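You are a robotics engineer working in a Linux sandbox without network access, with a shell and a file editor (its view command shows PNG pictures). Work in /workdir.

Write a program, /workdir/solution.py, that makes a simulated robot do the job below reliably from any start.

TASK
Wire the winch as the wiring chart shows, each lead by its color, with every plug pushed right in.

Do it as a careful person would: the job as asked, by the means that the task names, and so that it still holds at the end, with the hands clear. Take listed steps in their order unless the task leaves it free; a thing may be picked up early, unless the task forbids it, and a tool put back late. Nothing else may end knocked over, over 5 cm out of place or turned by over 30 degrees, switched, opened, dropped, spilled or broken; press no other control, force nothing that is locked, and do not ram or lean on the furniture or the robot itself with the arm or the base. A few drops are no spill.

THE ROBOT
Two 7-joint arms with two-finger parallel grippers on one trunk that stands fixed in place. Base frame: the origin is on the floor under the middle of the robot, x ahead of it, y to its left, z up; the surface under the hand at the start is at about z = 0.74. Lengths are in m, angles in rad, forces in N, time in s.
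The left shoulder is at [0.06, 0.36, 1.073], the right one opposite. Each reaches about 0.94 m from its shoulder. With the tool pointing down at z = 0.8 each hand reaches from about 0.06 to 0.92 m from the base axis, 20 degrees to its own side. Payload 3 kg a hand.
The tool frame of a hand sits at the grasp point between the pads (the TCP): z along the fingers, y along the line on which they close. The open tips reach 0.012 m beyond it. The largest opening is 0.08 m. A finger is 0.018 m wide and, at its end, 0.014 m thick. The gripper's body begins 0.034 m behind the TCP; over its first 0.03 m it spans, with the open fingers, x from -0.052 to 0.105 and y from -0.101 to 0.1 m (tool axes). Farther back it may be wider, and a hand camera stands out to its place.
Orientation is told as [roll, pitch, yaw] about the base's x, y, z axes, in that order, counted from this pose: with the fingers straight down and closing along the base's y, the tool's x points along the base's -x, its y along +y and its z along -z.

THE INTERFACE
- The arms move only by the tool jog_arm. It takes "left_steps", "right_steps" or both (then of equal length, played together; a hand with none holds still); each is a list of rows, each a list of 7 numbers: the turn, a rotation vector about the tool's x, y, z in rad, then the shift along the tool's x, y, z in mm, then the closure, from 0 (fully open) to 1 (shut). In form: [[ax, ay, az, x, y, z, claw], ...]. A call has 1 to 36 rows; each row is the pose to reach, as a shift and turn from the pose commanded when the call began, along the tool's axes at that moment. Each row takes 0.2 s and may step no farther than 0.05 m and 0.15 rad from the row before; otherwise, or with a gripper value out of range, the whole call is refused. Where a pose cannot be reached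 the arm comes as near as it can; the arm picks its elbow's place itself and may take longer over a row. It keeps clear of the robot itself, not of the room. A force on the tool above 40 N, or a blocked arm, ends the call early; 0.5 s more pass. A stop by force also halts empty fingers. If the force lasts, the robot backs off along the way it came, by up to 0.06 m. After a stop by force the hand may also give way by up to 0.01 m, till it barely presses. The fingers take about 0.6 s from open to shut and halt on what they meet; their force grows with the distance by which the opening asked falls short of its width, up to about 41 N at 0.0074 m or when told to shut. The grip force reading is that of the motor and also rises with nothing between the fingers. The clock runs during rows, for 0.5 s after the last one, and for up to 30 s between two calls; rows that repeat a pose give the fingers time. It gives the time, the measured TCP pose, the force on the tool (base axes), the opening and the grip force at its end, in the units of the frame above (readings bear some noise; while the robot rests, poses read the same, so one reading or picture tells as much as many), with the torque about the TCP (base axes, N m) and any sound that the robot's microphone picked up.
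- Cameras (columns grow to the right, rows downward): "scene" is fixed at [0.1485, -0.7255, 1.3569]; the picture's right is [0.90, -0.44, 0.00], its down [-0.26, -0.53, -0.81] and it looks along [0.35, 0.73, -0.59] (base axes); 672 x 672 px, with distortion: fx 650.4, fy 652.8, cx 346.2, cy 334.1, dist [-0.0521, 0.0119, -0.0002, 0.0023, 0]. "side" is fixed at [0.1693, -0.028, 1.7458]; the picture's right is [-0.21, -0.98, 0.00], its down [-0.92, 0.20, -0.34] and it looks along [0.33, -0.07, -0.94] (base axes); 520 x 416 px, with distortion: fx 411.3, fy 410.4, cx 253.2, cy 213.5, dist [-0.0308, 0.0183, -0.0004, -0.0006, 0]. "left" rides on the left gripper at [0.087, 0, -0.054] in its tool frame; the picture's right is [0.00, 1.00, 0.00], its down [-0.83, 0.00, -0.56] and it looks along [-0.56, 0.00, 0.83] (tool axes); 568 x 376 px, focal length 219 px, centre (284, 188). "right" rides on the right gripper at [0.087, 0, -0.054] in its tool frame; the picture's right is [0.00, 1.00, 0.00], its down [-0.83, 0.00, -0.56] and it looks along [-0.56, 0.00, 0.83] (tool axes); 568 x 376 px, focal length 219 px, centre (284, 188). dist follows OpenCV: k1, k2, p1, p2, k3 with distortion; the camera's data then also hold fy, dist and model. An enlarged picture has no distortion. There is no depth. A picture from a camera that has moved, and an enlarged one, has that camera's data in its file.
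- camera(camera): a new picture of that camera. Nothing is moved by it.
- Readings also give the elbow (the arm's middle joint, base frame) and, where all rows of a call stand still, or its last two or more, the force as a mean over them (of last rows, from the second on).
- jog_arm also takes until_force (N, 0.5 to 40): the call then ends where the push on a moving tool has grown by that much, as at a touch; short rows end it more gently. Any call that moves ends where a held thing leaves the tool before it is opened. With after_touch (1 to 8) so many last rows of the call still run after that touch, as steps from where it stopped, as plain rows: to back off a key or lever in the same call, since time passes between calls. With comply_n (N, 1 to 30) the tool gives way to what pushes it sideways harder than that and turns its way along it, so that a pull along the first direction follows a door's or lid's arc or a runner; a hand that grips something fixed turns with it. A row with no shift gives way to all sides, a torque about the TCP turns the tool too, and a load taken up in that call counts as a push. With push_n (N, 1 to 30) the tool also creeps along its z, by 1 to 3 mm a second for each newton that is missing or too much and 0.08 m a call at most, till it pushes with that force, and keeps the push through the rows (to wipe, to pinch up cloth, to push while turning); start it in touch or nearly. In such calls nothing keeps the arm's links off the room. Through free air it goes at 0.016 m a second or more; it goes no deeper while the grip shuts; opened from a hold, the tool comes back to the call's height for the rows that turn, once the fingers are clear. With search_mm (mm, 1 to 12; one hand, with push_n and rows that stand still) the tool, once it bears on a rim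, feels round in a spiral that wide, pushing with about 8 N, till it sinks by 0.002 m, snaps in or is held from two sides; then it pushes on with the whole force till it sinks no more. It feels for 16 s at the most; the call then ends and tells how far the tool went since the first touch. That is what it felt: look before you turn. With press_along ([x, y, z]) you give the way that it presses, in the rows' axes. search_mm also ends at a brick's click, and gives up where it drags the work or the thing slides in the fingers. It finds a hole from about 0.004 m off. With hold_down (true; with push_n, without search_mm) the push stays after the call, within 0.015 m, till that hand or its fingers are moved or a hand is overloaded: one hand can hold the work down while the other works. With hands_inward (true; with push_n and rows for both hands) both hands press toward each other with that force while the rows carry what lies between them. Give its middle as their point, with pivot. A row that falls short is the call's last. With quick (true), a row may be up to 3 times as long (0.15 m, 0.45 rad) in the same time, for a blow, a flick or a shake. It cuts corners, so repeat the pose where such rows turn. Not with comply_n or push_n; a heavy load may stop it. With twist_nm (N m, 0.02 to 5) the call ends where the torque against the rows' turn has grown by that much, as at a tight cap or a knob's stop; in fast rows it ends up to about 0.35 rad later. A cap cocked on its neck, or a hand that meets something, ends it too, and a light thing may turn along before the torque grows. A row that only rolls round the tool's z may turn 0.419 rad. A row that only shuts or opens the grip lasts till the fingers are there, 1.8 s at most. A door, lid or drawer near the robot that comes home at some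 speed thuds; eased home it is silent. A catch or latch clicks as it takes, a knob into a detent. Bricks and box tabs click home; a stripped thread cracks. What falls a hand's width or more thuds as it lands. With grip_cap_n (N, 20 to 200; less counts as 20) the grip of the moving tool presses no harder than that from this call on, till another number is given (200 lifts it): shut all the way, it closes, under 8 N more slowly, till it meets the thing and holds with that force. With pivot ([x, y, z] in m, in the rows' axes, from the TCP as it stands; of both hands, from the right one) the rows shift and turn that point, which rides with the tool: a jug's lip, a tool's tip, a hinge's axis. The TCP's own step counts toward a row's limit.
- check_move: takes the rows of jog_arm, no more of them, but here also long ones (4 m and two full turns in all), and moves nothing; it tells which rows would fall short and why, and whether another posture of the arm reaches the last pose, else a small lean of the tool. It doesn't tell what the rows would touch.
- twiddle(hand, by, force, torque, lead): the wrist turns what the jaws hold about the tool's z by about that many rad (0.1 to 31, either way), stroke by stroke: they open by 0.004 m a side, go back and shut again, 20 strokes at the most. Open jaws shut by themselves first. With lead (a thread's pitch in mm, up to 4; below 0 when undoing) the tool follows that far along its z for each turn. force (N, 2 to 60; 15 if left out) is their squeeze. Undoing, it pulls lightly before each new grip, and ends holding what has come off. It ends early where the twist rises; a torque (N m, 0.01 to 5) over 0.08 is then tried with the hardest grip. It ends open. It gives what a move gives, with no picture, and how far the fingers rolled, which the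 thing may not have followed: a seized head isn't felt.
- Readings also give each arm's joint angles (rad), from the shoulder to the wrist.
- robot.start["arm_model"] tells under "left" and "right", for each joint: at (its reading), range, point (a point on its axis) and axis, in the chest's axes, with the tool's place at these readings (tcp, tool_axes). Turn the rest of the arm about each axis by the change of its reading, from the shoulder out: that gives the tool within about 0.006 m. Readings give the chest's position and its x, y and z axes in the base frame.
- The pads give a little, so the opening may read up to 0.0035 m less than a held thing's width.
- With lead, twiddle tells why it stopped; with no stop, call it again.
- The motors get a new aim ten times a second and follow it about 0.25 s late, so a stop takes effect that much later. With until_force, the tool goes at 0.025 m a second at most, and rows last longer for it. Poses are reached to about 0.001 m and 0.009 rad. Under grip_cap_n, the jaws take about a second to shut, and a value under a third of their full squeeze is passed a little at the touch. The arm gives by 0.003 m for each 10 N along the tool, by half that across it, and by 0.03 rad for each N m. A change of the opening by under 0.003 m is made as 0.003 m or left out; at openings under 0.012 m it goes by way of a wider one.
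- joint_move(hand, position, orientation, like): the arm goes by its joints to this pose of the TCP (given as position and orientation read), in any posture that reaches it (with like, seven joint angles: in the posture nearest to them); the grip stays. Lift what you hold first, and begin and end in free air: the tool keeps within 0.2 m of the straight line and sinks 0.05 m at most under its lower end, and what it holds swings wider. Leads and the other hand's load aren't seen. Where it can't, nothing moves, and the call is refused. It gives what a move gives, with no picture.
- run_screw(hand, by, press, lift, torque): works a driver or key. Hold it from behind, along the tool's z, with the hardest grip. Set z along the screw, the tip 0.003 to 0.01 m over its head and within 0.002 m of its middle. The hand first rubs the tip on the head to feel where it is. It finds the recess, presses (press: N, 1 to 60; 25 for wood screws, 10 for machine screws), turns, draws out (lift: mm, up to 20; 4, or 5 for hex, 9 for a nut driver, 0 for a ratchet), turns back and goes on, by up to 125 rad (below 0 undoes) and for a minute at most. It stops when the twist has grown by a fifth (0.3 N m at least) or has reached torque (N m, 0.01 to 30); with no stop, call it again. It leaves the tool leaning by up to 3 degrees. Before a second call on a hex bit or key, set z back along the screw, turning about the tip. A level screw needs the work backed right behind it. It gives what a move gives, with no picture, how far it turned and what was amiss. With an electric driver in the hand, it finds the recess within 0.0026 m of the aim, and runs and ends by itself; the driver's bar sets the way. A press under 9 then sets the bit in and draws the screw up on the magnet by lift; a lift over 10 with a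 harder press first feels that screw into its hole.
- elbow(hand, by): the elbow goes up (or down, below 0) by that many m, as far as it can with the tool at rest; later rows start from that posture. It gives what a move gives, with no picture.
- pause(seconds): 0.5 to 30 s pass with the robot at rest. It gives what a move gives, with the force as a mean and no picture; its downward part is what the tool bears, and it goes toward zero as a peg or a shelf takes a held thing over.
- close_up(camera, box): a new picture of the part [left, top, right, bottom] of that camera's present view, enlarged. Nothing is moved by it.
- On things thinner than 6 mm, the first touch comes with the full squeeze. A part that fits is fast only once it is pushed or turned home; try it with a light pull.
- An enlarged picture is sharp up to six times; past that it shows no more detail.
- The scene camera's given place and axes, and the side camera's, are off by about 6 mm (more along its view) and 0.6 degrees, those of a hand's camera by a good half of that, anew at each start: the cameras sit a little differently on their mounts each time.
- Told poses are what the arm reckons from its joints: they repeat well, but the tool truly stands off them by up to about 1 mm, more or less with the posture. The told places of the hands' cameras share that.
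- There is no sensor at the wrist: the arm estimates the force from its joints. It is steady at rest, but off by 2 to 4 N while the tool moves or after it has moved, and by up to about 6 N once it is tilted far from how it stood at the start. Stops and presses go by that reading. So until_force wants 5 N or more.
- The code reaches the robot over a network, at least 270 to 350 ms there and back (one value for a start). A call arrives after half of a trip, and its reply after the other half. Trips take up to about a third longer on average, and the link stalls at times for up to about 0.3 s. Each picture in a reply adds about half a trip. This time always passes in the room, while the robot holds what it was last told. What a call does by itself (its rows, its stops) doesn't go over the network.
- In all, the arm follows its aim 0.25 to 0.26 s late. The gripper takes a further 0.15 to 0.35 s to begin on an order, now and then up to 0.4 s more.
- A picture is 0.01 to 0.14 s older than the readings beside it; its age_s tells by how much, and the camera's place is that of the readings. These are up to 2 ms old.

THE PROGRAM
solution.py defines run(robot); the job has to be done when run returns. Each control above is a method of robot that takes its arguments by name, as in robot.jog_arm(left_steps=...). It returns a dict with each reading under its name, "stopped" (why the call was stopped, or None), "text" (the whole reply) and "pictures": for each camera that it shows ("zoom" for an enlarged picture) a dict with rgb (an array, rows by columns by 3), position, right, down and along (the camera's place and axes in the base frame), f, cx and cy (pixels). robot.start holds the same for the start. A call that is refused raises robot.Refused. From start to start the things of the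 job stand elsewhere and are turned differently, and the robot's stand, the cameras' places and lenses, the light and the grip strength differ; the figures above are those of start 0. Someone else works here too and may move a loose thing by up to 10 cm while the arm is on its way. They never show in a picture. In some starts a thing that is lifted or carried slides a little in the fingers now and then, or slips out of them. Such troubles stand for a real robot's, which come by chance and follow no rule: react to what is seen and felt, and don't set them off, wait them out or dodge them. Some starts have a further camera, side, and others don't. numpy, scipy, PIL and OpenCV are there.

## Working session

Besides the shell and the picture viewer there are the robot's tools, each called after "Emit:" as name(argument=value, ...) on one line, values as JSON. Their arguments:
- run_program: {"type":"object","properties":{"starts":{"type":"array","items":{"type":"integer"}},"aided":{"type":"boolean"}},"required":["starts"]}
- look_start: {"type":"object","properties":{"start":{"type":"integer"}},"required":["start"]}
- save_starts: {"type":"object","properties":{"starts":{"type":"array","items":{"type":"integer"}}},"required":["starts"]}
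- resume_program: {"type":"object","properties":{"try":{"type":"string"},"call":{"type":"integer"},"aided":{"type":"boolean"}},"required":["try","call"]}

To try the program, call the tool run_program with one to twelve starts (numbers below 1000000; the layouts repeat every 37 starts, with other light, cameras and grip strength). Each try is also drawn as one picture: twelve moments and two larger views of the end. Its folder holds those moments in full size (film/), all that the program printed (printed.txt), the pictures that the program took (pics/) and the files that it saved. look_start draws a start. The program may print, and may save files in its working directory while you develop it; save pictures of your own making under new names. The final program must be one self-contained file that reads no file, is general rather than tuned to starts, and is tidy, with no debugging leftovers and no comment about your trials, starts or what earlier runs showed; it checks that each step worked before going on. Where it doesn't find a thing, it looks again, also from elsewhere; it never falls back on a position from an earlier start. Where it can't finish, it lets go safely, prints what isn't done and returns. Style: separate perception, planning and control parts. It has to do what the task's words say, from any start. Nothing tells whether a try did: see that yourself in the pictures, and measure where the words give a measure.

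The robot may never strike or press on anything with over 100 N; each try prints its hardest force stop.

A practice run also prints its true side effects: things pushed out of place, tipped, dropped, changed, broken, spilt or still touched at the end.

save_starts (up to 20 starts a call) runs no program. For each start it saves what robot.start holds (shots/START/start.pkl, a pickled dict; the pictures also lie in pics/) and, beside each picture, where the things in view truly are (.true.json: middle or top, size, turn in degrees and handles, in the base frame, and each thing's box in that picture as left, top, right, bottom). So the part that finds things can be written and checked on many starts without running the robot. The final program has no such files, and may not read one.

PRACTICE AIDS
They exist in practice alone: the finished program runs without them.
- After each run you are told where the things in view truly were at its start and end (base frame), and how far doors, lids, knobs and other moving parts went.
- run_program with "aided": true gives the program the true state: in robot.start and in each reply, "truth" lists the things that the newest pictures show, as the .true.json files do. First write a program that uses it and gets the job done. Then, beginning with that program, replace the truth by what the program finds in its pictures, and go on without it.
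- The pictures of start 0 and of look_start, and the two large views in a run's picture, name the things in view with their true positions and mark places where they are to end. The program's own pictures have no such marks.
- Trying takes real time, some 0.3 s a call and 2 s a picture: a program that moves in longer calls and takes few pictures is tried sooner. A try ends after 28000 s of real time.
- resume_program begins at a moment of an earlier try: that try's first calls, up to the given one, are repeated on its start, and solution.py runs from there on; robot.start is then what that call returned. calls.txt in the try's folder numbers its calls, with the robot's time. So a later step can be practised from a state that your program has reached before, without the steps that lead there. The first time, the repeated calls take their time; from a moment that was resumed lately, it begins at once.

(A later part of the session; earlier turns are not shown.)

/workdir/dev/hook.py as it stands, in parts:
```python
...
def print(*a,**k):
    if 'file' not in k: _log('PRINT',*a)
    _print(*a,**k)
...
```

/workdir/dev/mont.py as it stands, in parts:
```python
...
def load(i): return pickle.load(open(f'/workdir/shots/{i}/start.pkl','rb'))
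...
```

Emit:
run_program(starts=[454434,699528])

```text
start 454434: the program ran to its end; ended at 617 s after 304 calls; force stops 0; side effects: none; picture: runs/034_start454434/film.png
truly, at the start (base frame, m): green winch lead middle [0.416, -0.048, 0.743]; green bullet plug middle [0.536, -0.038, 0.747], turned -101.0 degrees; green bullet plug middle [0.524, -0.101, 0.747], turned -101.0 degrees; red winch lead middle [0.411, -0.377, 0.744]; red bullet plug middle [0.509, -0.308, 0.747], turned -70.0 degrees; red bullet plug middle [0.53, -0.368, 0.747], turned -70.0 degrees; black winch lead middle [0.429, -0.222, 0.744]; black bullet plug middle [0.54, -0.177, 0.747], turned -83.0 degrees; black bullet plug middle [0.547, -0.241, 0.747], turned -83.0 degrees; yellow winch lead middle [0.417, 0.24, 0.744]; yellow bullet plug middle [0.529, 0.282, 0.747], turned -85.0 degrees; yellow bullet plug middle [0.534, 0.218, 0.747], turned -85.0 degrees; blue winch lead middle [0.435, 0.089, 0.744]; blue bullet plug middle [0.527, 0.165, 0.747], turned -66.0 degrees; blue bullet plug middle [0.553, 0.106, 0.747], turned -66.0 degrees
truly, at the end (base frame, m): green winch lead middle [0.546, 0.173, 0.765]; green bullet plug middle [0.634, 0.295, 0.782], turned -90.0 degrees; green bullet plug middle [0.634, 0.04, 0.782], turned -90.0 degrees; red winch lead middle [0.545, 0.078, 0.763]; red bullet plug middle [0.634, -0.05, 0.782], turned -91.0 degrees; red bullet plug middle [0.634, 0.193, 0.782], turned -90.0 degrees; black winch lead middle [0.555, 0.089, 0.771]; black bullet plug middle [0.634, -0.005, 0.782], turned -91.0 degrees; black bullet plug middle [0.634, 0.137, 0.782], turned -90.0 degrees; yellow winch lead middle [0.522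, -0.187, 0.763]; yellow bullet plug middle [0.634, -0.14, 0.782], turned -90.0 degrees; yellow bullet plug middle [0.634, -0.239, 0.782], turned -90.0 degrees; blue winch lead middle [0.54, -0.184, 0.772]; blue bullet plug middle [0.634, -0.291, 0.782], turned -91.0 degrees; blue bullet plug middle [0.634, -0.095, 0.782], turned -90.0 degrees
 'press_along': [0.8976253346166277, 2.613695618306241e-19, 0.44075929786493073], 'search_mm': 6} | stopped in row 5 (left hand): it sank and bears again, or is held from two sides; the commanded pose is now the measured one | [0.6197, -0.1405, 0.7894] [-0.7, 1.2, 0.2] | t: 463.7 left_position: [0.6197, -0.1405, 0.7894] left_orientation: [-0.007, 0.417, 3.141] left_wrist_force: [-0.7, 1.2, 0.2] left_mean force: [-8.28, 1.72, 0.36] left_wrist_torque: [0.01, -0.03, -0.05] left_width: 0.0137 left_gripper_force: 26.9 left_joint angles: [0.047, 1.29, 1.044, 1.443, -1.655
STOP 507.6 plug_in>insert>push_home>press>jog {'push_n': 30, 'press_along': [0.8858178620808993, -2.5140956031369966e-20, 0.46403309711530755], 'search_mm': 6} | stopped in row 5 (right hand): it sank and bears again, or is held from two sides; the commanded pose is now the measured one | [0.6188, -0.2389, 0.7899] [-1.2, -1.2, 0.3] | t: 507.6 left_position: [0.4505, 0.5996, 1.05] left_orientation: [0.003, 0.499, -2.841] left_wrist_force: [0.1, -0.5, -0.2] left_mean force: [0.07, 0.06, 0.49] left_wrist_torque: [0.14, 0.15, 0.06] left_width: 0.0277 left_gripper_force: 0.0 left_joint angles: [-2.534, 1.042, 1.957, 2.628, -1.241, 0.
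STOP 542.0 plug_in>insert>push_home>press>jog {'push_n': 30, 'press_along': [0.8737652639688307, -1.7231130716357763e-19, 0.4863478831880317], 'search_mm': 6} | stopped in row 5 (right hand): it sank and bears again, or is held from two sides; the commanded pose is now the measured one | [0.6186, -0.2916, 0.7895] [-2.9, -1.7, 0.3] | t: 542.0 left_position: [0.4506, 0.5993, 1.0499] left_orientation: [0.003, 0.499, -2.841] left_wrist_force: [0.6, 0.0, 1.7] left_mean force: [0.9, 0.16, 0.53] left_wrist_torque: [-0.03, 0.22, 0.01] left_width: 0.0277 left_gripper_force: 0.1 left_joint angles: [-2.534, 1.042, 1.957, 2.628, -1.241, 0.
STOP 577.9 plug_in>insert>push_home>press>jog {'push_n': 30, 'press_along': [0.8975075083289108, -2.5140956031369966e-20, 0.4409991751616204], 'search_mm': 6} | stopped in row 5 (right hand): it sank and bears again, or is held from two sides; the commanded pose is now the measured one | [0.6191, -0.095, 0.7898] [-3.0, 2.2, 1.2] | t: 577.9 left_position: [0.4505, 0.5994, 1.0498] left_orientation: [0.004, 0.499, -2.841] left_wrist_force: [1.8, -1.1, 0.4] left_mean force: [1.54, 1.1, 1.12] left_wrist_torque: [0.14, 0.19, 0.06] left_width: 0.0277 left_gripper_force: 0.1 left_joint angles: [-2.534, 1.044, 1.957, 2.628, -1.243, 0.
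All plugs are home.

start 699528: the program ran to its end; ended at 686 s after 328 calls; force stops 1, the hardest at 40 N; side effects: none; picture: runs/034_start699528/film.png
truly, at the start (base frame, m): green winch lead middle [0.59, 0.0, 0.743]; green bullet plug middle [0.711, 0.021, 0.747], turned -95.0 degrees; green bullet plug middle [0.7, -0.041, 0.747], turned -95.0 degrees; red winch lead middle [0.631, -0.327, 0.744]; red bullet plug middle [0.75, -0.308, 0.747], turned -97.0 degrees; red bullet plug middle [0.742, -0.372, 0.747], turned -97.0 degrees; black winch lead middle [0.594, -0.122, 0.744]; black bullet plug middle [0.709, -0.148, 0.747], turned -117.0 degrees; black bullet plug middle [0.689, -0.193, 0.747], turned -113.0 degrees; yellow winch lead middle [0.6, 0.345, 0.744]; yellow bullet plug middle [0.716, 0.316, 0.747], turned -120.0 degrees; yellow bullet plug middle [0.685, 0.26, 0.747], turned -120.0 degrees; blue winch lead middle [0.571, 0.128, 0.744]; blue bullet plug middle [0.684, 0.168, 0.747], turned -86.0 degrees; blue bullet plug middle [0.688, 0.104, 0.747], turned -86.0 degrees
truly, at the end (base frame, m): green winch lead middle [0.695, 0.221, 0.765]; green bullet plug middle [0.784, 0.345, 0.782], turned -90.0 degrees; green bullet plug middle [0.784, 0.09, 0.782], turned -90.0 degrees; red winch lead middle [0.694, 0.127, 0.763]; red bullet plug middle [0.784, 0.0, 0.782], turned -91.0 degrees; red bullet plug middle [0.784, 0.243, 0.782], turned -89.0 degrees; black winch lead middle [0.704, 0.137, 0.771]; black bullet plug middle [0.784, 0.045, 0.782], turned -91.0 degrees; black bullet plug middle [0.784, 0.187, 0.782], turned -89.0 degrees; yellow winch lead middle [0.672, -0.138, 0.763]; yellow bullet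 plug middle [0.784, -0.09, 0.782], turned -90.0 degrees; yellow bullet plug middle [0.784, -0.189, 0.782], turned -90.0 degrees; blue winch lead middle [0.688, -0.135, 0.772]; blue bullet plug middle [0.784, -0.241, 0.782], turned -91.0 degrees; blue bullet plug middle [0.784, -0.045, 0.782], turned -90.0 degrees
, 0.3447, 0.8526] [-1.2, -0.1, 1.5] | t: 676.3 left_position: [0.6922, 0.3447, 0.8526] left_orientation: [0.005, 0.499, -3.135] left_wrist_force: [-1.2, -0.1, 1.5] left_wrist_torque: [-0.06, -0.24, -0.11] left_width: 0.0277 left_gripper_force: 0.0 left_joint angles: [-1.115, 1.042, 1.147, 2.059, -1.763, 0.672, -2.042] left_elbow: [0.254
STOP 678.9 inspect>go_to>approach>travel>swing {'hand': 'left', 'position': [0.6935558469338731, 0.08934298333868136, 0.8531139867326405], 'orientation': [0.0, 0.5, -3.1375935869502984], 'like': [-0.5735892899077726, 1.1395632612716537, 1.1764071839991033, 1.85287707304964, -1.7817509875904014, 0.944843417360886, -1.7322357409738491]} | None | [0.6937, 0.0896, 0.8535] [-1.6, 2.2, 1.4] | t: 678.9 left_position: [0.6937, 0.0896, 0.8535] left_orientation: [0.0, 0.503, -3.136] left_wrist_force: [-1.6, 2.2, 1.4] left_wrist_torque: [-0.31, -0.06, -0.31] left_width: 0.0277 left_gripper_force: 0.1 left_joint angles: [-0.597, 1.185, 1.216, 1.859, -1.82, 0.988, -1.738] left_elbow: [0.355, 0.
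STOP 680.8 <module>>run>finish>let_go>jog {} | None | [0.6933, 0.0895, 0.8533] [-1.4, 1.8, 1.1] | t: 680.8 left_position: [0.6933, 0.0895, 0.8533] left_orientation: [0.002, 0.503, -3.136] left_wrist_force: [-1.4, 1.8, 1.1] left_mean force: [-1.36, 1.79, 1.1] left_wrist_torque: [-0.25, -0.06, -0.3] left_width: 0.0277 left_gripper_force: 0.0 left_joint angles: [-0.597, 1.187, 1.216, 1.859, -1.82, 
STOP 681.8 <module>>run>finish>let_go>jog {} | None | [0.6933, 0.0895, 0.8533] [-1.4, 1.7, 1.1] | t: 681.8 left_position: [0.6933, 0.0895, 0.8533] left_orientation: [0.002, 0.503, -3.136] left_wrist_force: [-1.4, 1.7, 1.1] left_mean force: [-1.38, 1.78, 1.1] left_wrist_torque: [-0.27, -0.06, -0.27] left_width: 0.0277 left_gripper_force: 0.1 left_joint angles: [-0.597, 1.187, 1.216, 1.859, -1.82,
STOP 686.0 run>finish>use>travel>swing {'hand': 'left', 'position': [0.45, 0.6, 1.05], 'orientation': [0.0, 0.5000000000000004, -2.841592653589793], 'like': [-2.5490054703472613, 1.016910759188266, 1.96308953495278, 2.631467937927494, -1.2272113929483963, 0.8164238979906209, -2.6070600872434584]} | None | [0.4497, 0.5995, 1.0497] [-1.1, 0.5, 1.1] | t: 686.0 left_position: [0.4497, 0.5995, 1.0497] left_orientation: [0.005, 0.504, -2.84] left_wrist_force: [-1.1, 0.5, 1.1] left_wrist_torque: [0.0, -0.16, -0.09] left_width: 0.0277 left_gripper_force: 0.1 left_joint angles: [-2.538, 1.049, 1.955, 2.632, -1.25, 0.836, -2.597] left_elbow: [-0.1091, 0
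All plugs are home.
```

```bash
cd /workdir && cp dev/final_a.txt solution.py && md5sum solution.py && python3 - <<'E'
for l in open('runs/034_start699528/printed.txt'):
    if not l.startswith('STOP'): print('>>',l[:200]); continue
    p=l.split(' | ')
    if p[1]=='None' or 'it sank and bears' in p[1]: continue
    print(p[0][:160],'|',p[1][:200],'|',p[2])
E
grep -c . runs/034_start699528/printed.txt; grep -c press runs/034_start699528/printed.txt; grep -v -E "^STOP" runs/034_start699528/printed.txt | head
```

```text
1a7fcf50535ce206b5394bdb3b3ada55  solution.py
STOP 457.5 persist>connect>plug_in>take>jog {'until_force': 6} | stopped in row 16 (left hand): the force on the tool passed its limit at 40 N (the readings are from after the stop); the commanded pose is now the measured one | [0.639, 0.5804, 0.7546] [-0.5, 0.5, 1.4]
STOP 512.7 persist>connect>plug_in>take>jog {'until_force': 6} | stopped in row 16 (right hand): the force on the tool changed by as much as was asked; the commanded pose now lies on the row's line, as far along as the tool got | [0.6, -0.2484, 0.7551] [-0.5, -0.2, 0.4]
STOP 547.9 persist>connect>plug_in>take>jog {'until_force': 6} | stopped in row 16 (right hand): the force on the tool changed by as much as was asked; the commanded pose now lies on the row's line, as far along as the tool got | [0.5944, -0.3878, 0.755] [-0.2, 1.0, 0.1]
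STOP 554.1 connect>plug_in>carry>travel>swing {'hand': 'right', 'position': [0.6438342656089862, -0.2410817807955268, 0.8223458205901223], 'orientation': [0.0,  | stopped (right hand): the held thing left the tool; the commanded pose is now the measured one | [0.6435, -0.242, 0.822] [0.6, -0.5, 1.0]
>> Trying again: stopped (right hand): the held thing left the tool.

STOP 569.9 persist>connect>plug_in>take>jog {'until_force': 6} | stopped in row 16 (right hand): the force on the tool changed by as much as was asked; the commanded pose now lies on the row's line, as far along as the tool got | [0.6521, -0.2608, 0.7549] [0.1, 0.8, -0.6]
STOP 573.4 persist>connect>plug_in>take>jog {} | stopped in row 4 (right hand): the held thing left the tool; the commanded pose is now the measured one | [0.6523, -0.2608, 0.8147] [1.0, 0.3, -0.5]
>> Trying again: stopped in row 4 (right hand): the held thing left the tool.

STOP 589.9 persist>connect>plug_in>take>jog {'until_force': 6} | stopped in row 16 (right hand): the force on the tool changed by as much as was asked; the commanded pose now lies on the row's line, as far along as the tool got | [0.6542, -0.2959, 0.755] [-0.2, 0.8, 0.0]
STOP 624.7 persist>connect>plug_in>take>jog {'until_force': 6} | stopped in row 16 (right hand): the force on the tool changed by as much as was asked; the commanded pose now lies on the row's line, as far along as the tool got | [0.6244, -0.3906, 0.7551] [-1.2, -0.2, -1.3]
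>> All plugs are home.

99
10
Trying again: stopped (right hand): the held thing left the tool.
Trying again: stopped in row 4 (right hand): the held thing left the tool.
All plugs are home.
```

```bash
cd /workdir && grep -n "^FEEL\|^LEAN\|^HOVER\|^LYING_Z\|^TABLE_Z\|^PADS_AHEAD" solution.py; grep -n -E " 4(4[5-9]|5[0-9]|6[0-5])\.[0-9] s" runs/034_start699528/calls.txt; grep "STOP 457.5\|STOP 459\|STOP 46[0-2]" runs/034_start699528/printed.txt | cut -c1-900; python3 - <<'E'
import glob,json
from PIL import Image, ImageDraw
fs=[]
for f in sorted(glob.glob('runs/034_start699528/pics/*.json')):
    j=json.load(open(f)); p=j.get('position')
    if p and p[1]>0.5 and int(f.split('/')[-1][:3])>200: fs.append((f,p)); print(f,[round(v,3) for v in p])
sheet=Image.new('RGB',(1500,420))
for i,(f,p) in enumerate(fs[:3]):
    im=Image.open(f[:-5]+'.png').convert('RGB'); im.thumbnail((500,420)); ImageDraw.Draw(im).text((3,3),f.split('/')[-1],fill='white'); sheet.paste(im,(500*i,0))
sheet.save('v/stop699528.png')
E
```

```text
18:TABLE_Z = 0.74
28:LYING_Z = TABLE_Z + BARREL_RADIUS
490:LEAN = 0.5                  # lean of the fingers at which the camera clears the devices' tops
492:PADS_AHEAD = 0.004          # and the pads meet the plug this far ahead of the TCP
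493:FEEL = 0.002                # the fingers feel for the table this far under a grasp's height
494:HOVER = 0.09                # height over a plug from which it is measured
206:206 446.3 s joint_move
207:207 446.6 s camera
208:208 449.6 s joint_move
209:209 449.9 s close_up
210:210 453.4 s jog_arm
211:211 457.5 s jog_arm
212:212 458.9 s jog_arm
213:213 460.6 s jog_arm
214:214 462.4 s joint_move
215:215 464.2 s joint_move
216:216 465.9 s joint_move
STOP 457.5 persist>connect>plug_in>take>jog {'until_force': 6} | stopped in row 16 (left hand): the force on the tool passed its limit at 40 N (the readings are from after the stop); the commanded pose is now the measured one | [0.639, 0.5804, 0.7546] [-0.5, 0.5, 1.4] | t: 457.5 left_position: [0.639, 0.5804, 0.7546] left_orientation: [-0.003, 0.499, 3.018] left_wrist_force: [-0.5, 0.5, 1.4] left_wrist_torque: [-0.13, -0.01, -0.08] left_width: 0.0304 left_gripper_force: 0.0 left_joint angles: [-1.447, 1.216, 0.939, 1.958, -1.703, 0.396, -2.691] left_elbow: [0.165, 
STOP 460.6 persist>connect>plug_in>take>jog {} | None | [0.6388, 0.5804, 0.815] [0.0, 0.9, 0.8] | t: 460.6 left_position: [0.6388, 0.5804, 0.815] left_orientation: [-0.004, 0.497, 3.018] left_wrist_force: [0.0, 0.9, 0.8] left_wrist_torque: [-0.14, -0.08, -0.16] left_width: 0.014 left_gripper_force: 30.7 left_joint angles: [-1.518, 1.114, 1.04, 2.046, -1.567, 0.442, -2.756] left_elbow: [0.147, 0.
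STOP 462.4 connect>plug_in>carry>travel>swing {'hand': 'left', 'position': [0.6396783845386455, 0.5794396103175133, 1.006172910295061], 'orientation': [-0.002055312581538793, 0.4985560494500869, 3.081768095899156], 'like': [-1.769863539177433, 0.9844218244560816, 1.502770325420986, 2.133505589617942, -1.228074726407158, 0.7353450129790421, -2.8634125524954155]} | None | [0.639, 0.5797, 1.0065] [-2.8, 0.5, 1.8] | t: 462.4 left_position: [0.639, 0.5797, 1.0065] left_orientation: [-0.002, 0.497, 3.082] left_wrist_force: [-2.8, 0.5, 1.8] left_wrist_torque: [-0.14, -0.2, -0.13] left_width: 0.014 left_gripper_force: 30.7 left_joint angles: [-1.77, 0.955, 1.492, 2.138, -1.199, 0.714, -2.875] left_elbow: [0.089, 0.
runs/034_start699528/pics/248_left.json [0.667, 0.548, 1.058]
runs/034_start699528/pics/250_zoom.json [0.688, 0.574, 0.933]
```

View /workdir/v/stop699528.png

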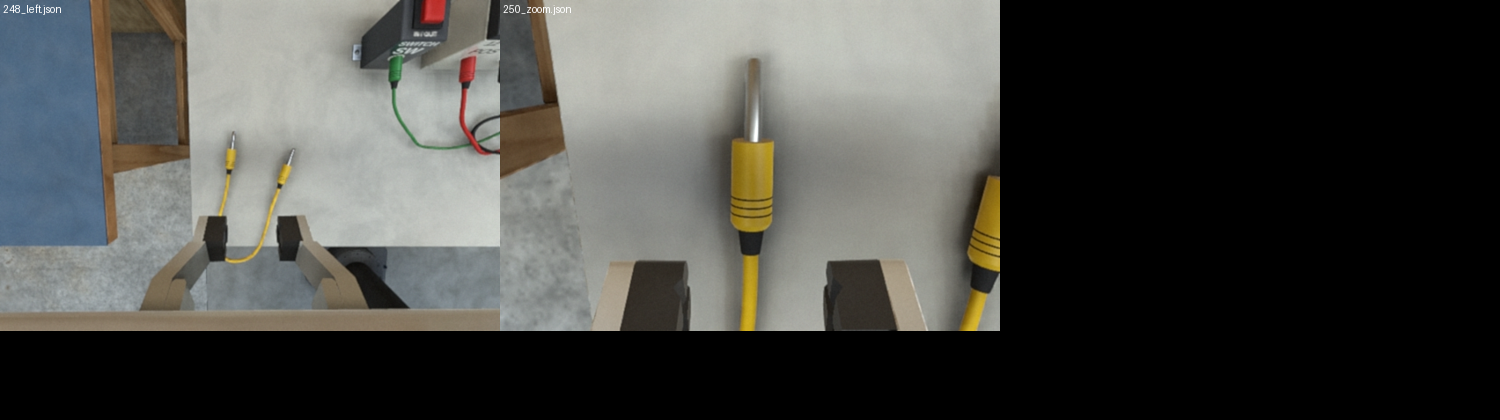

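```bash
cd /workdir && cmp dev/final_a.txt solution.py && echo clean && python3 - <<'E'
import random,glob
used={int(d.split('start')[1].split('_')[0]) for d in glob.glob('runs/*_start*') if d.split('start')[1].split('_')[0].isdigit()}
random.seed(2027)
s=[]
while len(s)<12:
    n=random.randrange(1000,1000000)
    if n not in used and n%37 not in [m%37 for m in s]: s.append(n)
print(s,[n%37 for n in s])
E
```

```text
clean
[114595, 973076, 487593, 84446, 15223, 688015, 339146, 426810, 657118, 846031, 193409, 419131] [6, 13, 7, 12, 16, 0, 4, 15, 35, 26, 10, 32]
```

Emit:
run_program(starts=[114595,973076,487593,84446,15223,688015,339146,426810,657118,846031,193409,419131])

```text
start 114595: the program ran to its end; ended at 626 s after 307 calls; force stops 0; side effects: none; picture: runs/035_start114595/film.png
truly, at the start (base frame, m): green winch lead middle [0.59, 0.0, 0.743]; green bullet plug middle [0.711, 0.021, 0.747], turned -95.0 degrees; green bullet plug middle [0.7, -0.041, 0.747], turned -95.0 degrees; red winch lead middle [0.631, -0.327, 0.744]; red bullet plug middle [0.75, -0.308, 0.747], turned -97.0 degrees; red bullet plug middle [0.742, -0.372, 0.747], turned -97.0 degrees; black winch lead middle [0.594, -0.122, 0.744]; black bullet plug middle [0.709, -0.148, 0.747], turned -117.0 degrees; black bullet plug middle [0.689, -0.193, 0.747], turned -113.0 degrees; yellow winch lead middle [0.6, 0.345, 0.744]; yellow bullet plug middle [0.716, 0.316, 0.747], turned -120.0 degrees; yellow bullet plug middle [0.685, 0.26, 0.747], turned -120.0 degrees; blue winch lead middle [0.571, 0.128, 0.744]; blue bullet plug middle [0.684, 0.168, 0.747], turned -86.0 degrees; blue bullet plug middle [0.688, 0.104, 0.747], turned -86.0 degrees
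truly, at the end (base frame, m): green winch lead middle [0.694, 0.22, 0.765]; green bullet plug middle [0.784, 0.345, 0.782], turned -90.0 degrees; green bullet plug middle [0.784, 0.09, 0.782], turned -90.0 degrees; red winch lead middle [0.694, 0.127, 0.764]; red bullet plug middle [0.784, 0.0, 0.782], turned -91.0 degrees; red bullet plug middle [0.784, 0.243, 0.782], turned -90.0 degrees; black winch lead middle [0.704, 0.137, 0.771]; black bullet plug middle [0.784, 0.045, 0.782], turned -91.0 degrees; black bullet plug middle [0.784, 0.187, 0.782], turned -90.0 degrees; yellow winch lead middle [0.672, -0.138, 0.762]; yellow bullet plug middle [0.784, -0.09, 0.782], turned -90.0 degrees; yellow bullet plug middle [0.784, -0.189, 0.782], turned -90.0 degrees; blue winch lead middle [0.688, -0.136, 0.771]; blue bullet plug middle [0.784, -0.241, 0.782], turned -91.0 degrees; blue bullet plug middle [0.784, -0.045, 0.782], turned -90.0 degrees
All plugs are home.

start 973076: the program ran to its end; ended at 48 s after 29 calls; force stops 0; side effects: none; picture: runs/035_start973076/film.png
truly, at the start (base frame, m): green winch lead middle [0.594, -0.015, 0.743]; green bullet plug middle [0.707, 0.028, 0.747], turned -83.0 degrees; green bullet plug middle [0.71, -0.036, 0.747], turned -87.0 degrees; red winch lead middle [0.546, -0.233, 0.744]; red bullet plug middle [0.665, -0.22, 0.747], turned -99.0 degrees; red bullet plug middle [0.655, -0.283, 0.747], turned -99.0 degrees; black winch lead middle [0.565, -0.099, 0.744]; black bullet plug middle [0.683, -0.101, 0.747], turned -106.0 degrees; black bullet plug middle [0.673, -0.141, 0.747], turned -97.0 degrees; yellow winch lead middle [0.513, 0.302, 0.744]; yellow bullet plug middle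 [0.632, 0.293, 0.747], turned -110.0 degrees; yellow bullet plug middle [0.611, 0.233, 0.747], turned -110.0 degrees; blue winch lead middle [0.586, 0.195, 0.744]; blue bullet plug middle [0.708, 0.196, 0.747], turned -108.0 degrees; blue bullet plug middle [0.688, 0.135, 0.747], turned -108.0 degrees
truly, at the end (base frame, m): green winch lead middle [0.594, -0.015, 0.743]; green bullet plug middle [0.707, 0.028, 0.747], turned -83.0 degrees; green bullet plug middle [0.71, -0.036, 0.747], turned -87.0 degrees; red winch lead middle [0.546, -0.233, 0.744]; red bullet plug middle [0.665, -0.22, 0.747], turned -99.0 degrees; red bullet plug middle [0.655, -0.283, 0.747], turned -99.0 degrees; black winch lead middle [0.565, -0.099, 0.744]; black bullet plug middle [0.683, -0.101, 0.747], turned -106.0 degrees; black bullet plug middle [0.673, -0.141, 0.747], turned -97.0 degrees; yellow winch lead middle [0.513, 0.302, 0.744]; yellow bullet plug middle [0.632, 0.293, 0.747], turned -110.0 degrees; yellow bullet plug middle [0.611, 0.233, 0.747], turned -110.0 degrees; blue winch lead middle [0.586, 0.195, 0.744]; blue bullet plug middle [0.708, 0.196, 0.747], turned -108.0 degrees; blue bullet plug middle [0.688, 0.135, 0.747], turned -108.0 degrees
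Stopping: the chart could not be read.
Not done: no lead is plugged in.

start 487593: the program ran to its end; ended at 615 s after 302 calls; force stops 0; side effects: none; picture: runs/035_start487593/film.png
truly, at the start (base frame, m): green winch lead middle [0.484, 0.038, 0.743]; green bullet plug middle [0.603, 0.051, 0.747], turned -100.0 degrees; green bullet plug middle [0.593, -0.013, 0.747], turned -100.0 degrees; red winch lead middle [0.503, -0.211, 0.744]; red bullet plug middle [0.617, -0.247, 0.747], turned -124.0 degrees; red bullet plug middle [0.581, -0.301, 0.747], turned -123.0 degrees; black winch lead middle [0.461, -0.158, 0.746]; black bullet plug middle [0.555, -0.084, 0.747], turned -66.0 degrees; black bullet plug middle [0.574, -0.131, 0.748], turned -62.0 degrees; yellow winch lead middle [0.519, 0.296, 0.744]; yellow bullet plug middle [0.633, 0.329, 0.747], turned -89.0 degrees; yellow bullet plug middle [0.634, 0.265, 0.747], turned -89.0 degrees; blue winch lead middle [0.483, 0.172, 0.744]; blue bullet plug middle [0.6, 0.198, 0.747], turned -93.0 degrees; blue bullet plug middle [0.597, 0.134, 0.747], turned -93.0 degrees
truly, at the end (base frame, m): green winch lead middle [0.595, 0.222, 0.765]; green bullet plug middle [0.684, 0.345, 0.782], turned -90.0 degrees; green bullet plug middle [0.684, 0.09, 0.782], turned -90.0 degrees; red winch lead middle [0.595, 0.128, 0.764]; red bullet plug middle [0.684, 0.0, 0.782], turned -91.0 degrees; red bullet plug middle [0.684, 0.243, 0.782], turned -90.0 degrees; black winch lead middle [0.601, 0.135, 0.772]; black bullet plug middle [0.684, 0.045, 0.782], turned -91.0 degrees; black bullet plug middle [0.684, 0.187, 0.782], turned -90.0 degrees; yellow winch lead middle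 [0.572, -0.138, 0.762]; yellow bullet plug middle [0.684, -0.09, 0.782], turned -90.0 degrees; yellow bullet plug middle [0.684, -0.189, 0.782], turned -90.0 degrees; blue winch lead middle [0.588, -0.135, 0.771]; blue bullet plug middle [0.684, -0.241, 0.782], turned -90.0 degrees; blue bullet plug middle [0.684, -0.045, 0.782], turned -90.0 degrees
All plugs are home.

start 84446: the program ran to its end; ended at 681 s after 334 calls; force stops 0; side effects: none; picture: runs/035_start84446/film.png
truly, at the start (base frame, m): green winch lead middle [0.475, 0.103, 0.743]; green bullet plug middle [0.595, 0.107, 0.747], turned -104.0 degrees; green bullet plug middle [0.58, 0.044, 0.747], turned -104.0 degrees; red winch lead middle [0.541, -0.363, 0.744]; red bullet plug middle [0.611, -0.266, 0.747], turned -51.0 degrees; red bullet plug middle [0.651, -0.316, 0.747], turned -51.0 degrees; black winch lead middle [0.477, -0.106, 0.744]; black bullet plug middle [0.597, -0.103, 0.747], turned -104.0 degrees; black bullet plug middle [0.581, -0.165, 0.747], turned -104.0 degrees; yellow winch lead middle [0.425, 0.301, 0.744]; yellow bullet plug middle [0.54, 0.333, 0.747], turned -90.0 degrees; yellow bullet plug middle [0.54, 0.269, 0.747], turned -90.0 degrees; blue winch lead middle [0.493, 0.206, 0.744]; blue bullet plug middle [0.609, 0.238, 0.747], turned -90.0 degrees; blue bullet plug middle [0.609, 0.174, 0.747], turned -90.0 degrees
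truly, at the end (base frame, m): green winch lead middle [0.595, 0.271, 0.766]; green bullet plug middle [0.684, 0.395, 0.782], turned -90.0 degrees; green bullet plug middle [0.684, 0.14, 0.782], turned -90.0 degrees; red winch lead middle [0.594, 0.178, 0.764]; red bullet plug middle [0.684, 0.05, 0.782], turned -91.0 degrees; red bullet plug middle [0.684, 0.293, 0.782], turned -90.0 degrees; black winch lead middle [0.605, 0.188, 0.771]; black bullet plug middle [0.684, 0.095, 0.782], turned -91.0 degrees; black bullet plug middle [0.684, 0.237, 0.782], turned -90.0 degrees; yellow winch lead middle [0.572, -0.089, 0.762]; yellow bullet plug middle [0.684, -0.04, 0.782], turned -90.0 degrees; yellow bullet plug middle [0.684, -0.139, 0.782], turned -90.0 degrees; blue winch lead middle [0.589, -0.085, 0.772]; blue bullet plug middle [0.684, -0.191, 0.782], turned -90.0 degrees; blue bullet plug middle [0.684, 0.005, 0.782], turned -90.0 degrees
Trying again: stopped in row 4 (right hand): the held thing left the tool.
All plugs are home.

start 15223: the program ran to its end; ended at 626 s after 309 calls; force stops 1, the hardest at 40 N; side effects: none; picture: runs/035_start15223/film.png
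truly, at the start (base frame, m): green winch lead middle [0.46, -0.028, 0.743]; green bullet plug middle [0.574, 0.007, 0.747], turned -89.0 degrees; green bullet plug middle [0.576, -0.057, 0.747], turned -89.0 degrees; red winch lead middle [0.487, -0.3, 0.744]; red bullet plug middle [0.599, -0.336, 0.747], turned -122.0 degrees; red bullet plug middle [0.577, -0.373, 0.747], turned -114.0 degrees; black winch lead middle [0.483, -0.201, 0.744]; black bullet plug middle [0.593, -0.147, 0.747], turned -77.0 degrees; black bullet plug middle [0.598, -0.208, 0.747], turned -77.0 degrees; yellow winch lead middle [0.439, 0.198, 0.744]; yellow bullet plug middle [0.543, 0.257, 0.747], turned -76.0 degrees; yellow bullet plug middle [0.559, 0.195, 0.747], turned -76.0 degrees; blue winch lead middle [0.508, 0.108, 0.744]; blue bullet plug middle [0.626, 0.131, 0.747], turned -94.0 degrees; blue bullet plug middle [0.621, 0.068, 0.747], turned -94.0 degrees
truly, at the end (base frame, m): green winch lead middle [0.595, 0.172, 0.764]; green bullet plug middle [0.684, 0.295, 0.782], turned -90.0 degrees; green bullet plug middle [0.684, 0.04, 0.782], turned -90.0 degrees; red winch lead middle [0.595, 0.078, 0.763]; red bullet plug middle [0.684, -0.05, 0.782], turned -91.0 degrees; red bullet plug middle [0.684, 0.193, 0.782], turned -90.0 degrees; black winch lead middle [0.603, 0.086, 0.771]; black bullet plug middle [0.684, -0.005, 0.782], turned -91.0 degrees; black bullet plug middle [0.684, 0.137, 0.782], turned -90.0 degrees; yellow winch lead middle [0.572, -0.188, 0.762]; yellow bullet plug middle [0.684, -0.14, 0.782], turned -90.0 degrees; yellow bullet plug middle [0.684, -0.239, 0.782], turned -90.0 degrees; blue winch lead middle [0.588, -0.186, 0.771];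 blue bullet plug middle [0.684, -0.291, 0.782], turned -91.0 degrees; blue bullet plug middle [0.684, -0.095, 0.782], turned -90.0 degrees
All plugs are home.

start 688015: the program ran to its end; ended at 598 s after 291 calls; force stops 0; side effects: none; picture: runs/035_start688015/film.png
truly, at the start (base frame, m): green winch lead middle [0.416, -0.048, 0.743]; green bullet plug middle [0.536, -0.038, 0.747], turned -101.0 degrees; green bullet plug middle [0.524, -0.101, 0.747], turned -101.0 degrees; red winch lead middle [0.411, -0.377, 0.744]; red bullet plug middle [0.509, -0.308, 0.747], turned -70.0 degrees; red bullet plug middle [0.53, -0.368, 0.747], turned -70.0 degrees; black winch lead middle [0.429, -0.222, 0.744]; black bullet plug middle [0.54, -0.177, 0.747], turned -83.0 degrees; black bullet plug middle [0.547, -0.241, 0.747], turned -83.0 degrees; yellow winch lead middle [0.417, 0.24, 0.744]; yellow bullet plug middle [0.529, 0.282, 0.747], turned -85.0 degrees; yellow bullet plug middle [0.534, 0.218, 0.747], turned -85.0 degrees; blue winch lead middle [0.435, 0.089, 0.744]; blue bullet plug middle [0.527, 0.165, 0.747], turned -66.0 degrees; blue bullet plug middle [0.553, 0.106, 0.747], turned -66.0 degrees
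truly, at the end (base frame, m): green winch lead middle [0.545, 0.172, 0.765]; green bullet plug middle [0.634, 0.295, 0.782], turned -90.0 degrees; green bullet plug middle [0.634, 0.04, 0.782], turned -90.0 degrees; red winch lead middle [0.545, 0.078, 0.764]; red bullet plug middle [0.634, -0.05, 0.782], turned -91.0 degrees; red bullet plug middle [0.634, 0.193, 0.782], turned -90.0 degrees; black winch lead middle [0.554, 0.088, 0.771]; black bullet plug middle [0.634, -0.005, 0.782], turned -91.0 degrees; black bullet plug middle [0.634, 0.137, 0.782], turned -90.0 degrees; yellow winch lead middle [0.522, -0.189, 0.762]; yellow bullet plug middle [0.634, -0.14, 0.782], turned -90.0 degrees; yellow bullet plug middle [0.634, -0.239, 0.782], turned -90.0 degrees; blue winch lead middle [0.539, -0.186, 0.772]; blue bullet plug middle [0.634, -0.291, 0.782], turned -90.0 degrees; blue bullet plug middle [0.634, -0.095, 0.782], turned -90.0 degrees
All plugs are home.

start 339146: the program ran to its end; ended at 659 s after 306 calls; force stops 1, the hardest at 40 N; side effects: none; picture: runs/035_start339146/film.png
truly, at the start (base frame, m): green winch lead middle [0.534, 0.037, 0.743]; green bullet plug middle [0.654, 0.053, 0.747], turned -95.0 degrees; green bullet plug middle [0.644, -0.01, 0.747], turned -99.0 degrees; red winch lead middle [0.594, -0.334, 0.744]; red bullet plug middle [0.712, -0.313, 0.747], turned -96.0 degrees; red bullet plug middle [0.706, -0.377, 0.747], turned -96.0 degrees; black winch lead middle [0.533, -0.05, 0.744]; black bullet plug middle [0.651, -0.069, 0.747], turned -115.0 degrees; black bullet plug middle [0.624, -0.127, 0.747], turned -115.0 degrees; yellow winch lead middle [0.512, 0.318, 0.744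]; yellow bullet plug middle [0.624, 0.359, 0.747], turned -86.0 degrees; yellow bullet plug middle [0.629, 0.295, 0.747], turned -86.0 degrees; blue winch lead middle [0.538, 0.122, 0.745]; blue bullet plug middle [0.628, 0.199, 0.747], turned -65.0 degrees; blue bullet plug middle [0.655, 0.147, 0.747], turned -64.0 degrees
truly, at the end (base frame, m): green winch lead middle [0.645, 0.221, 0.765]; green bullet plug middle [0.734, 0.345, 0.782], turned -90.0 degrees; green bullet plug middle [0.734, 0.09, 0.782], turned -90.0 degrees; red winch lead middle [0.644, 0.128, 0.764]; red bullet plug middle [0.734, 0.0, 0.782], turned -91.0 degrees; red bullet plug middle [0.734, 0.243, 0.782], turned -90.0 degrees; black winch lead middle [0.654, 0.137, 0.771]; black bullet plug middle [0.734, 0.045, 0.782], turned -91.0 degrees; black bullet plug middle [0.734, 0.187, 0.782], turned -90.0 degrees; yellow winch lead middle [0.622, -0.138, 0.763]; yellow bullet plug middle [0.734, -0.09, 0.782], turned -90.0 degrees; yellow bullet plug middle [0.734, -0.189, 0.782], turned -90.0 degrees; blue winch lead middle [0.639, -0.135, 0.772]; blue bullet plug middle [0.734, -0.241, 0.782], turned -90.0 degrees; blue bullet plug middle [0.734, -0.045, 0.782], turned -90.0 degrees
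All plugs are home.

start 426810: the program ran to its end; ended at 632 s after 312 calls; force stops 0; side effects: none; picture: runs/035_start426810/film.png
truly, at the start (base frame, m): green winch lead middle [0.482, -0.016, 0.743]; green bullet plug middle [0.585, 0.046, 0.747], turned -75.0 degrees; green bullet plug middle [0.602, -0.016, 0.747], turned -75.0 degrees; red winch lead middle [0.451, -0.297, 0.744]; red bullet plug middle [0.57, -0.285, 0.747], turned -100.0 degrees; red bullet plug middle [0.559, -0.348, 0.747], turned -100.0 degrees; black winch lead middle [0.498, -0.117, 0.744]; black bullet plug middle [0.614, -0.146, 0.747], turned -120.0 degrees; black bullet plug middle [0.583, -0.201, 0.747], turned -120.0 degrees; yellow winch lead middle [0.397, 0.278, 0.743]; yellow bullet plug middle [0.508, 0.321, 0.747], turned -84.0 degrees; yellow bullet plug middle [0.515, 0.258, 0.747], turned -84.0 degrees; blue winch lead middle [0.507, 0.172, 0.744]; blue bullet plug middle [0.625, 0.158, 0.747], turned -112.0 degrees; blue bullet plug middle [0.601, 0.099, 0.747], turned -112.0 degrees
truly, at the end (base frame, m): green winch lead middle [0.596, 0.223, 0.764]; green bullet plug middle [0.684, 0.345, 0.782], turned -90.0 degrees; green bullet plug middle [0.684, 0.09, 0.782], turned -90.0 degrees; red winch lead middle [0.595, 0.128, 0.763]; red bullet plug middle [0.684, 0.0, 0.782], turned -91.0 degrees; red bullet plug middle [0.684, 0.243, 0.782], turned -90.0 degrees; black winch lead middle [0.606, 0.139, 0.771]; black bullet plug middle [0.684, 0.045, 0.782], turned -91.0 degrees; black bullet plug middle [0.684, 0.187, 0.782], turned -90.0 degrees; yellow winch lead middle [0.572, -0.138, 0.762]; yellow bullet plug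 middle [0.684, -0.09, 0.782], turned -90.0 degrees; yellow bullet plug middle [0.684, -0.189, 0.782], turned -90.0 degrees; blue winch lead middle [0.588, -0.136, 0.771]; blue bullet plug middle [0.684, -0.241, 0.782], turned -91.0 degrees; blue bullet plug middle [0.684, -0.045, 0.782], turned -90.0 degrees
Trying again: stopped in row 4 (left hand): the held thing left the tool.
All plugs are home.

start 657118: the program ran to its end; ended at 745 s after 358 calls; force stops 0; side effects: none; picture: runs/035_start657118/film.png
truly, at the start (base frame, m): green winch lead middle [0.488, 0.039, 0.743]; green bullet plug middle [0.603, 0.005, 0.747], turned -122.0 degrees; green bullet plug middle [0.569, -0.049, 0.747], turned -122.0 degrees; red winch lead middle [0.399, -0.23, 0.745]; red bullet plug middle [0.514, -0.24, 0.747], turned 92.0 degrees; red bullet plug middle [0.479, -0.298, 0.75], turned 41.0 degrees; black winch lead middle [0.456, -0.155, 0.744]; black bullet plug middle [0.567, -0.11, 0.747], turned -83.0 degrees; black bullet plug middle [0.574, -0.173, 0.747], turned -83.0 degrees; yellow winch lead middle [0.439, 0.29, 0.744]; yellow bullet plug middle [0.553, 0.324, 0.747], turned -89.0 degrees; yellow bullet plug middle [0.555, 0.26, 0.747], turned -89.0 degrees; blue winch lead middle [0.505, 0.187, 0.744]; blue bullet plug middle [0.622, 0.214, 0.747], turned -92.0 degrees; blue bullet plug middle [0.619, 0.151, 0.747], turned -92.0 degrees
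truly, at the end (base frame, m): green winch lead middle [0.596, 0.224, 0.766]; green bullet plug middle [0.684, 0.345, 0.782], turned -90.0 degrees; green bullet plug middle [0.684, 0.09, 0.782], turned -90.0 degrees; red winch lead middle [0.595, 0.13, 0.764]; red bullet plug middle [0.684, 0.243, 0.782], turned 91.0 degrees; red bullet plug middle [0.684, 0.0, 0.782], turned 89.0 degrees; black winch lead middle [0.606, 0.139, 0.772]; black bullet plug middle [0.684, 0.045, 0.782], turned -91.0 degrees; black bullet plug middle [0.684, 0.187, 0.782], turned -90.0 degrees; yellow winch lead middle [0.572, -0.138, 0.763]; yellow bullet plug middle [0.684, -0.09, 0.782], turned -90.0 degrees; yellow bullet plug middle [0.684, -0.189, 0.782], turned -90.0 degrees; blue winch lead middle [0.588, -0.135, 0.772]; blue bullet plug middle [0.684, -0.241, 0.782], turned -90.0 degrees; blue bullet plug middle [0.684, -0.045, 0.782], turned -90.0 degrees
Trying again: stopped in row 4 (right hand): the held thing left the tool.
The blue plug sits badly in the fingers or did not go in; taking it anew.
All plugs are home.

start 846031: the program ran to its end; ended at 639 s after 303 calls; force stops 0; side effects: none; picture: runs/035_start846031/film.png
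truly, at the start (base frame, m): green winch lead middle [0.514, 0.079, 0.743]; green bullet plug middle [0.634, 0.073, 0.747], turned -108.0 degrees; green bullet plug middle [0.614, 0.012, 0.747], turned -108.0 degrees; red winch lead middle [0.524, -0.194, 0.744]; red bullet plug middle [0.642, -0.218, 0.747], turned -117.0 degrees; red bullet plug middle [0.613, -0.275, 0.747], turned -117.0 degrees; black winch lead middle [0.492, -0.07, 0.744]; black bullet plug middle [0.606, -0.034, 0.747], turned -88.0 degrees; black bullet plug middle [0.608, -0.098, 0.747], turned -88.0 degrees; yellow winch lead middle [0.508, 0.261, 0.748]; yellow bullet plug middle [0.559, 0.366, 0.747], turned -42.0 degrees; yellow bullet plug middle [0.598, 0.338, 0.748], turned -36.0 degrees; blue winch lead middle [0.519, 0.222, 0.744]; blue bullet plug middle [0.633, 0.258, 0.747], turned -88.0 degrees; blue bullet plug middle [0.635, 0.194, 0.747], turned -88.0 degrees
truly, at the end (base frame, m): green winch lead middle [0.596, 0.272, 0.764]; green bullet plug middle [0.684, 0.395, 0.782], turned -90.0 degrees; green bullet plug middle [0.684, 0.14, 0.782], turned -90.0 degrees; red winch lead middle [0.595, 0.178, 0.763]; red bullet plug middle [0.684, 0.05, 0.782], turned -91.0 degrees; black winch lead middle [0.603, 0.187, 0.772]; black bullet plug middle [0.684, 0.095, 0.782], turned -91.0 degrees; black bullet plug middle [0.684, 0.237, 0.782], turned -90.0 degrees; yellow winch lead middle [0.572, -0.089, 0.762]; yellow bullet plug middle [0.684, -0.04, 0.782], turned -90.0 degrees; yellow bullet plug middle [0.684, -0.139, 0.782], turned -90.0 degrees; blue winch lead middle [0.589, -0.084, 0.771]; blue bullet plug middle [0.684, -0.191, 0.782], turned -90.0 degrees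; blue bullet plug middle [0.684, 0.005, 0.782], turned -90.0 degrees
All plugs are home.

start 193409: the program ran to its end; ended at 616 s after 298 calls; force stops 0; side effects: none; picture: runs/035_start193409/film.png
truly, at the start (base frame, m): green winch lead middle [0.545, 0.139, 0.743]; green bullet plug middle [0.66, 0.172, 0.747], turned -90.0 degrees; green bullet plug middle [0.661, 0.108, 0.747], turned -90.0 degrees; red winch lead middle [0.56, -0.131, 0.746]; red bullet plug middle [0.683, -0.145, 0.747], turned -109.0 degrees; red bullet plug middle [0.653, -0.199, 0.747], turned -110.0 degrees; black winch lead middle [0.554, -0.081, 0.745]; black bullet plug middle [0.652, -0.014, 0.747], turned -70.0 degrees; black bullet plug middle [0.668, -0.056, 0.748], turned -63.0 degrees; yellow winch lead middle [0.558, 0.432, 0.744]; yellow bullet plug middle [0.678, 0.435, 0.747], turned -104.0 degrees; yellow bullet plug middle [0.662, 0.373, 0.747], turned -104.0 degrees; blue winch lead middle [0.553, 0.238, 0.744]; blue bullet plug middle [0.665, 0.278, 0.747], turned -86.0 degrees; blue bullet plug middle [0.67, 0.215, 0.747], turned -86.0 degrees
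truly, at the end (base frame, m): green winch lead middle [0.645, 0.37, 0.764]; green bullet plug middle [0.734, 0.495, 0.782], turned -90.0 degrees; green bullet plug middle [0.734, 0.24, 0.782], turned -90.0 degrees; red winch lead middle [0.65, 0.277, 0.765]; red bullet plug middle [0.734, 0.15, 0.782], turned -91.0 degrees; red bullet plug middle [0.734, 0.393, 0.782], turned -90.0 degrees; black winch lead middle [0.641, 0.271, 0.767]; black bullet plug middle [0.734, 0.195, 0.782], turned -91.0 degrees; black bullet plug middle [0.734, 0.337, 0.782], turned -89.0 degrees; yellow winch lead middle [0.622, 0.013, 0.763]; yellow bullet plug middle [0.734, 0.06, 0.782], turned -90.0 degrees; yellow bullet plug middle [0.734, -0.039, 0.782], turned -90.0 degrees; blue winch lead middle [0.64, 0.015, 0.772]; blue bullet plug middle [0.734, -0.091, 0.782], turned -91.0 degrees; blue bullet plug middle [0.734, 0.105, 0.782], turned -90.0 degrees
All plugs are home.

start 419131: the program ran to its end; ended at 657 s after 316 calls; force stops 1, the hardest at 40 N; side effects: none; picture: runs/035_start419131/film.png
truly, at the start (base frame, m): green winch lead middle [0.507, -0.013, 0.743]; green bullet plug middle [0.619, 0.031, 0.747], turned -84.0 degrees; green bullet plug middle [0.625, -0.032, 0.747], turned -85.0 degrees; red winch lead middle [0.525, -0.347, 0.744]; red bullet plug middle [0.619, -0.273, 0.747], turned -68.0 degrees; red bullet plug middle [0.643, -0.332, 0.747], turned -67.0 degrees; black winch lead middle [0.492, -0.087, 0.746]; black bullet plug middle [0.61, -0.105, 0.747], turned -113.0 degrees; black bullet plug middle [0.588, -0.158, 0.747], turned -112.0 degrees; yellow winch lead middle [0.477, 0.387, 0.744]; yellow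 bullet plug middle [0.59, 0.347, 0.747], turned -125.0 degrees; yellow bullet plug middle [0.553, 0.294, 0.747], turned -125.0 degrees; blue winch lead middle [0.45, 0.192, 0.744]; blue bullet plug middle [0.566, 0.22, 0.747], turned -92.0 degrees; blue bullet plug middle [0.564, 0.156, 0.747], turned -92.0 degrees
truly, at the end (base frame, m): green winch lead middle [0.594, 0.27, 0.765]; green bullet plug middle [0.684, 0.395, 0.782], turned -90.0 degrees; green bullet plug middle [0.684, 0.14, 0.782], turned -90.0 degrees; red winch lead middle [0.594, 0.177, 0.764]; red bullet plug middle [0.684, 0.05, 0.782], turned -91.0 degrees; red bullet plug middle [0.684, 0.293, 0.782], turned -90.0 degrees; black winch lead middle [0.605, 0.187, 0.77]; black bullet plug middle [0.684, 0.095, 0.782], turned -91.0 degrees; black bullet plug middle [0.684, 0.237, 0.782], turned -90.0 degrees; yellow winch lead middle [0.572, -0.088, 0.763]; yellow bullet plug middle [0.684, -0.04, 0.782], turned -90.0 degrees; yellow bullet plug middle [0.684, -0.139, 0.782], turned -90.0 degrees; blue winch lead middle [0.588, -0.085, 0.771]; blue bullet plug middle [0.684, -0.191, 0.782], turned -90.0 degrees; blue bullet plug middle [0.684, 0.005, 0.782], turned -90.0 degrees
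Trying again: stopped in row 4 (right hand): the held thing left the tool.
All plugs are home.
```

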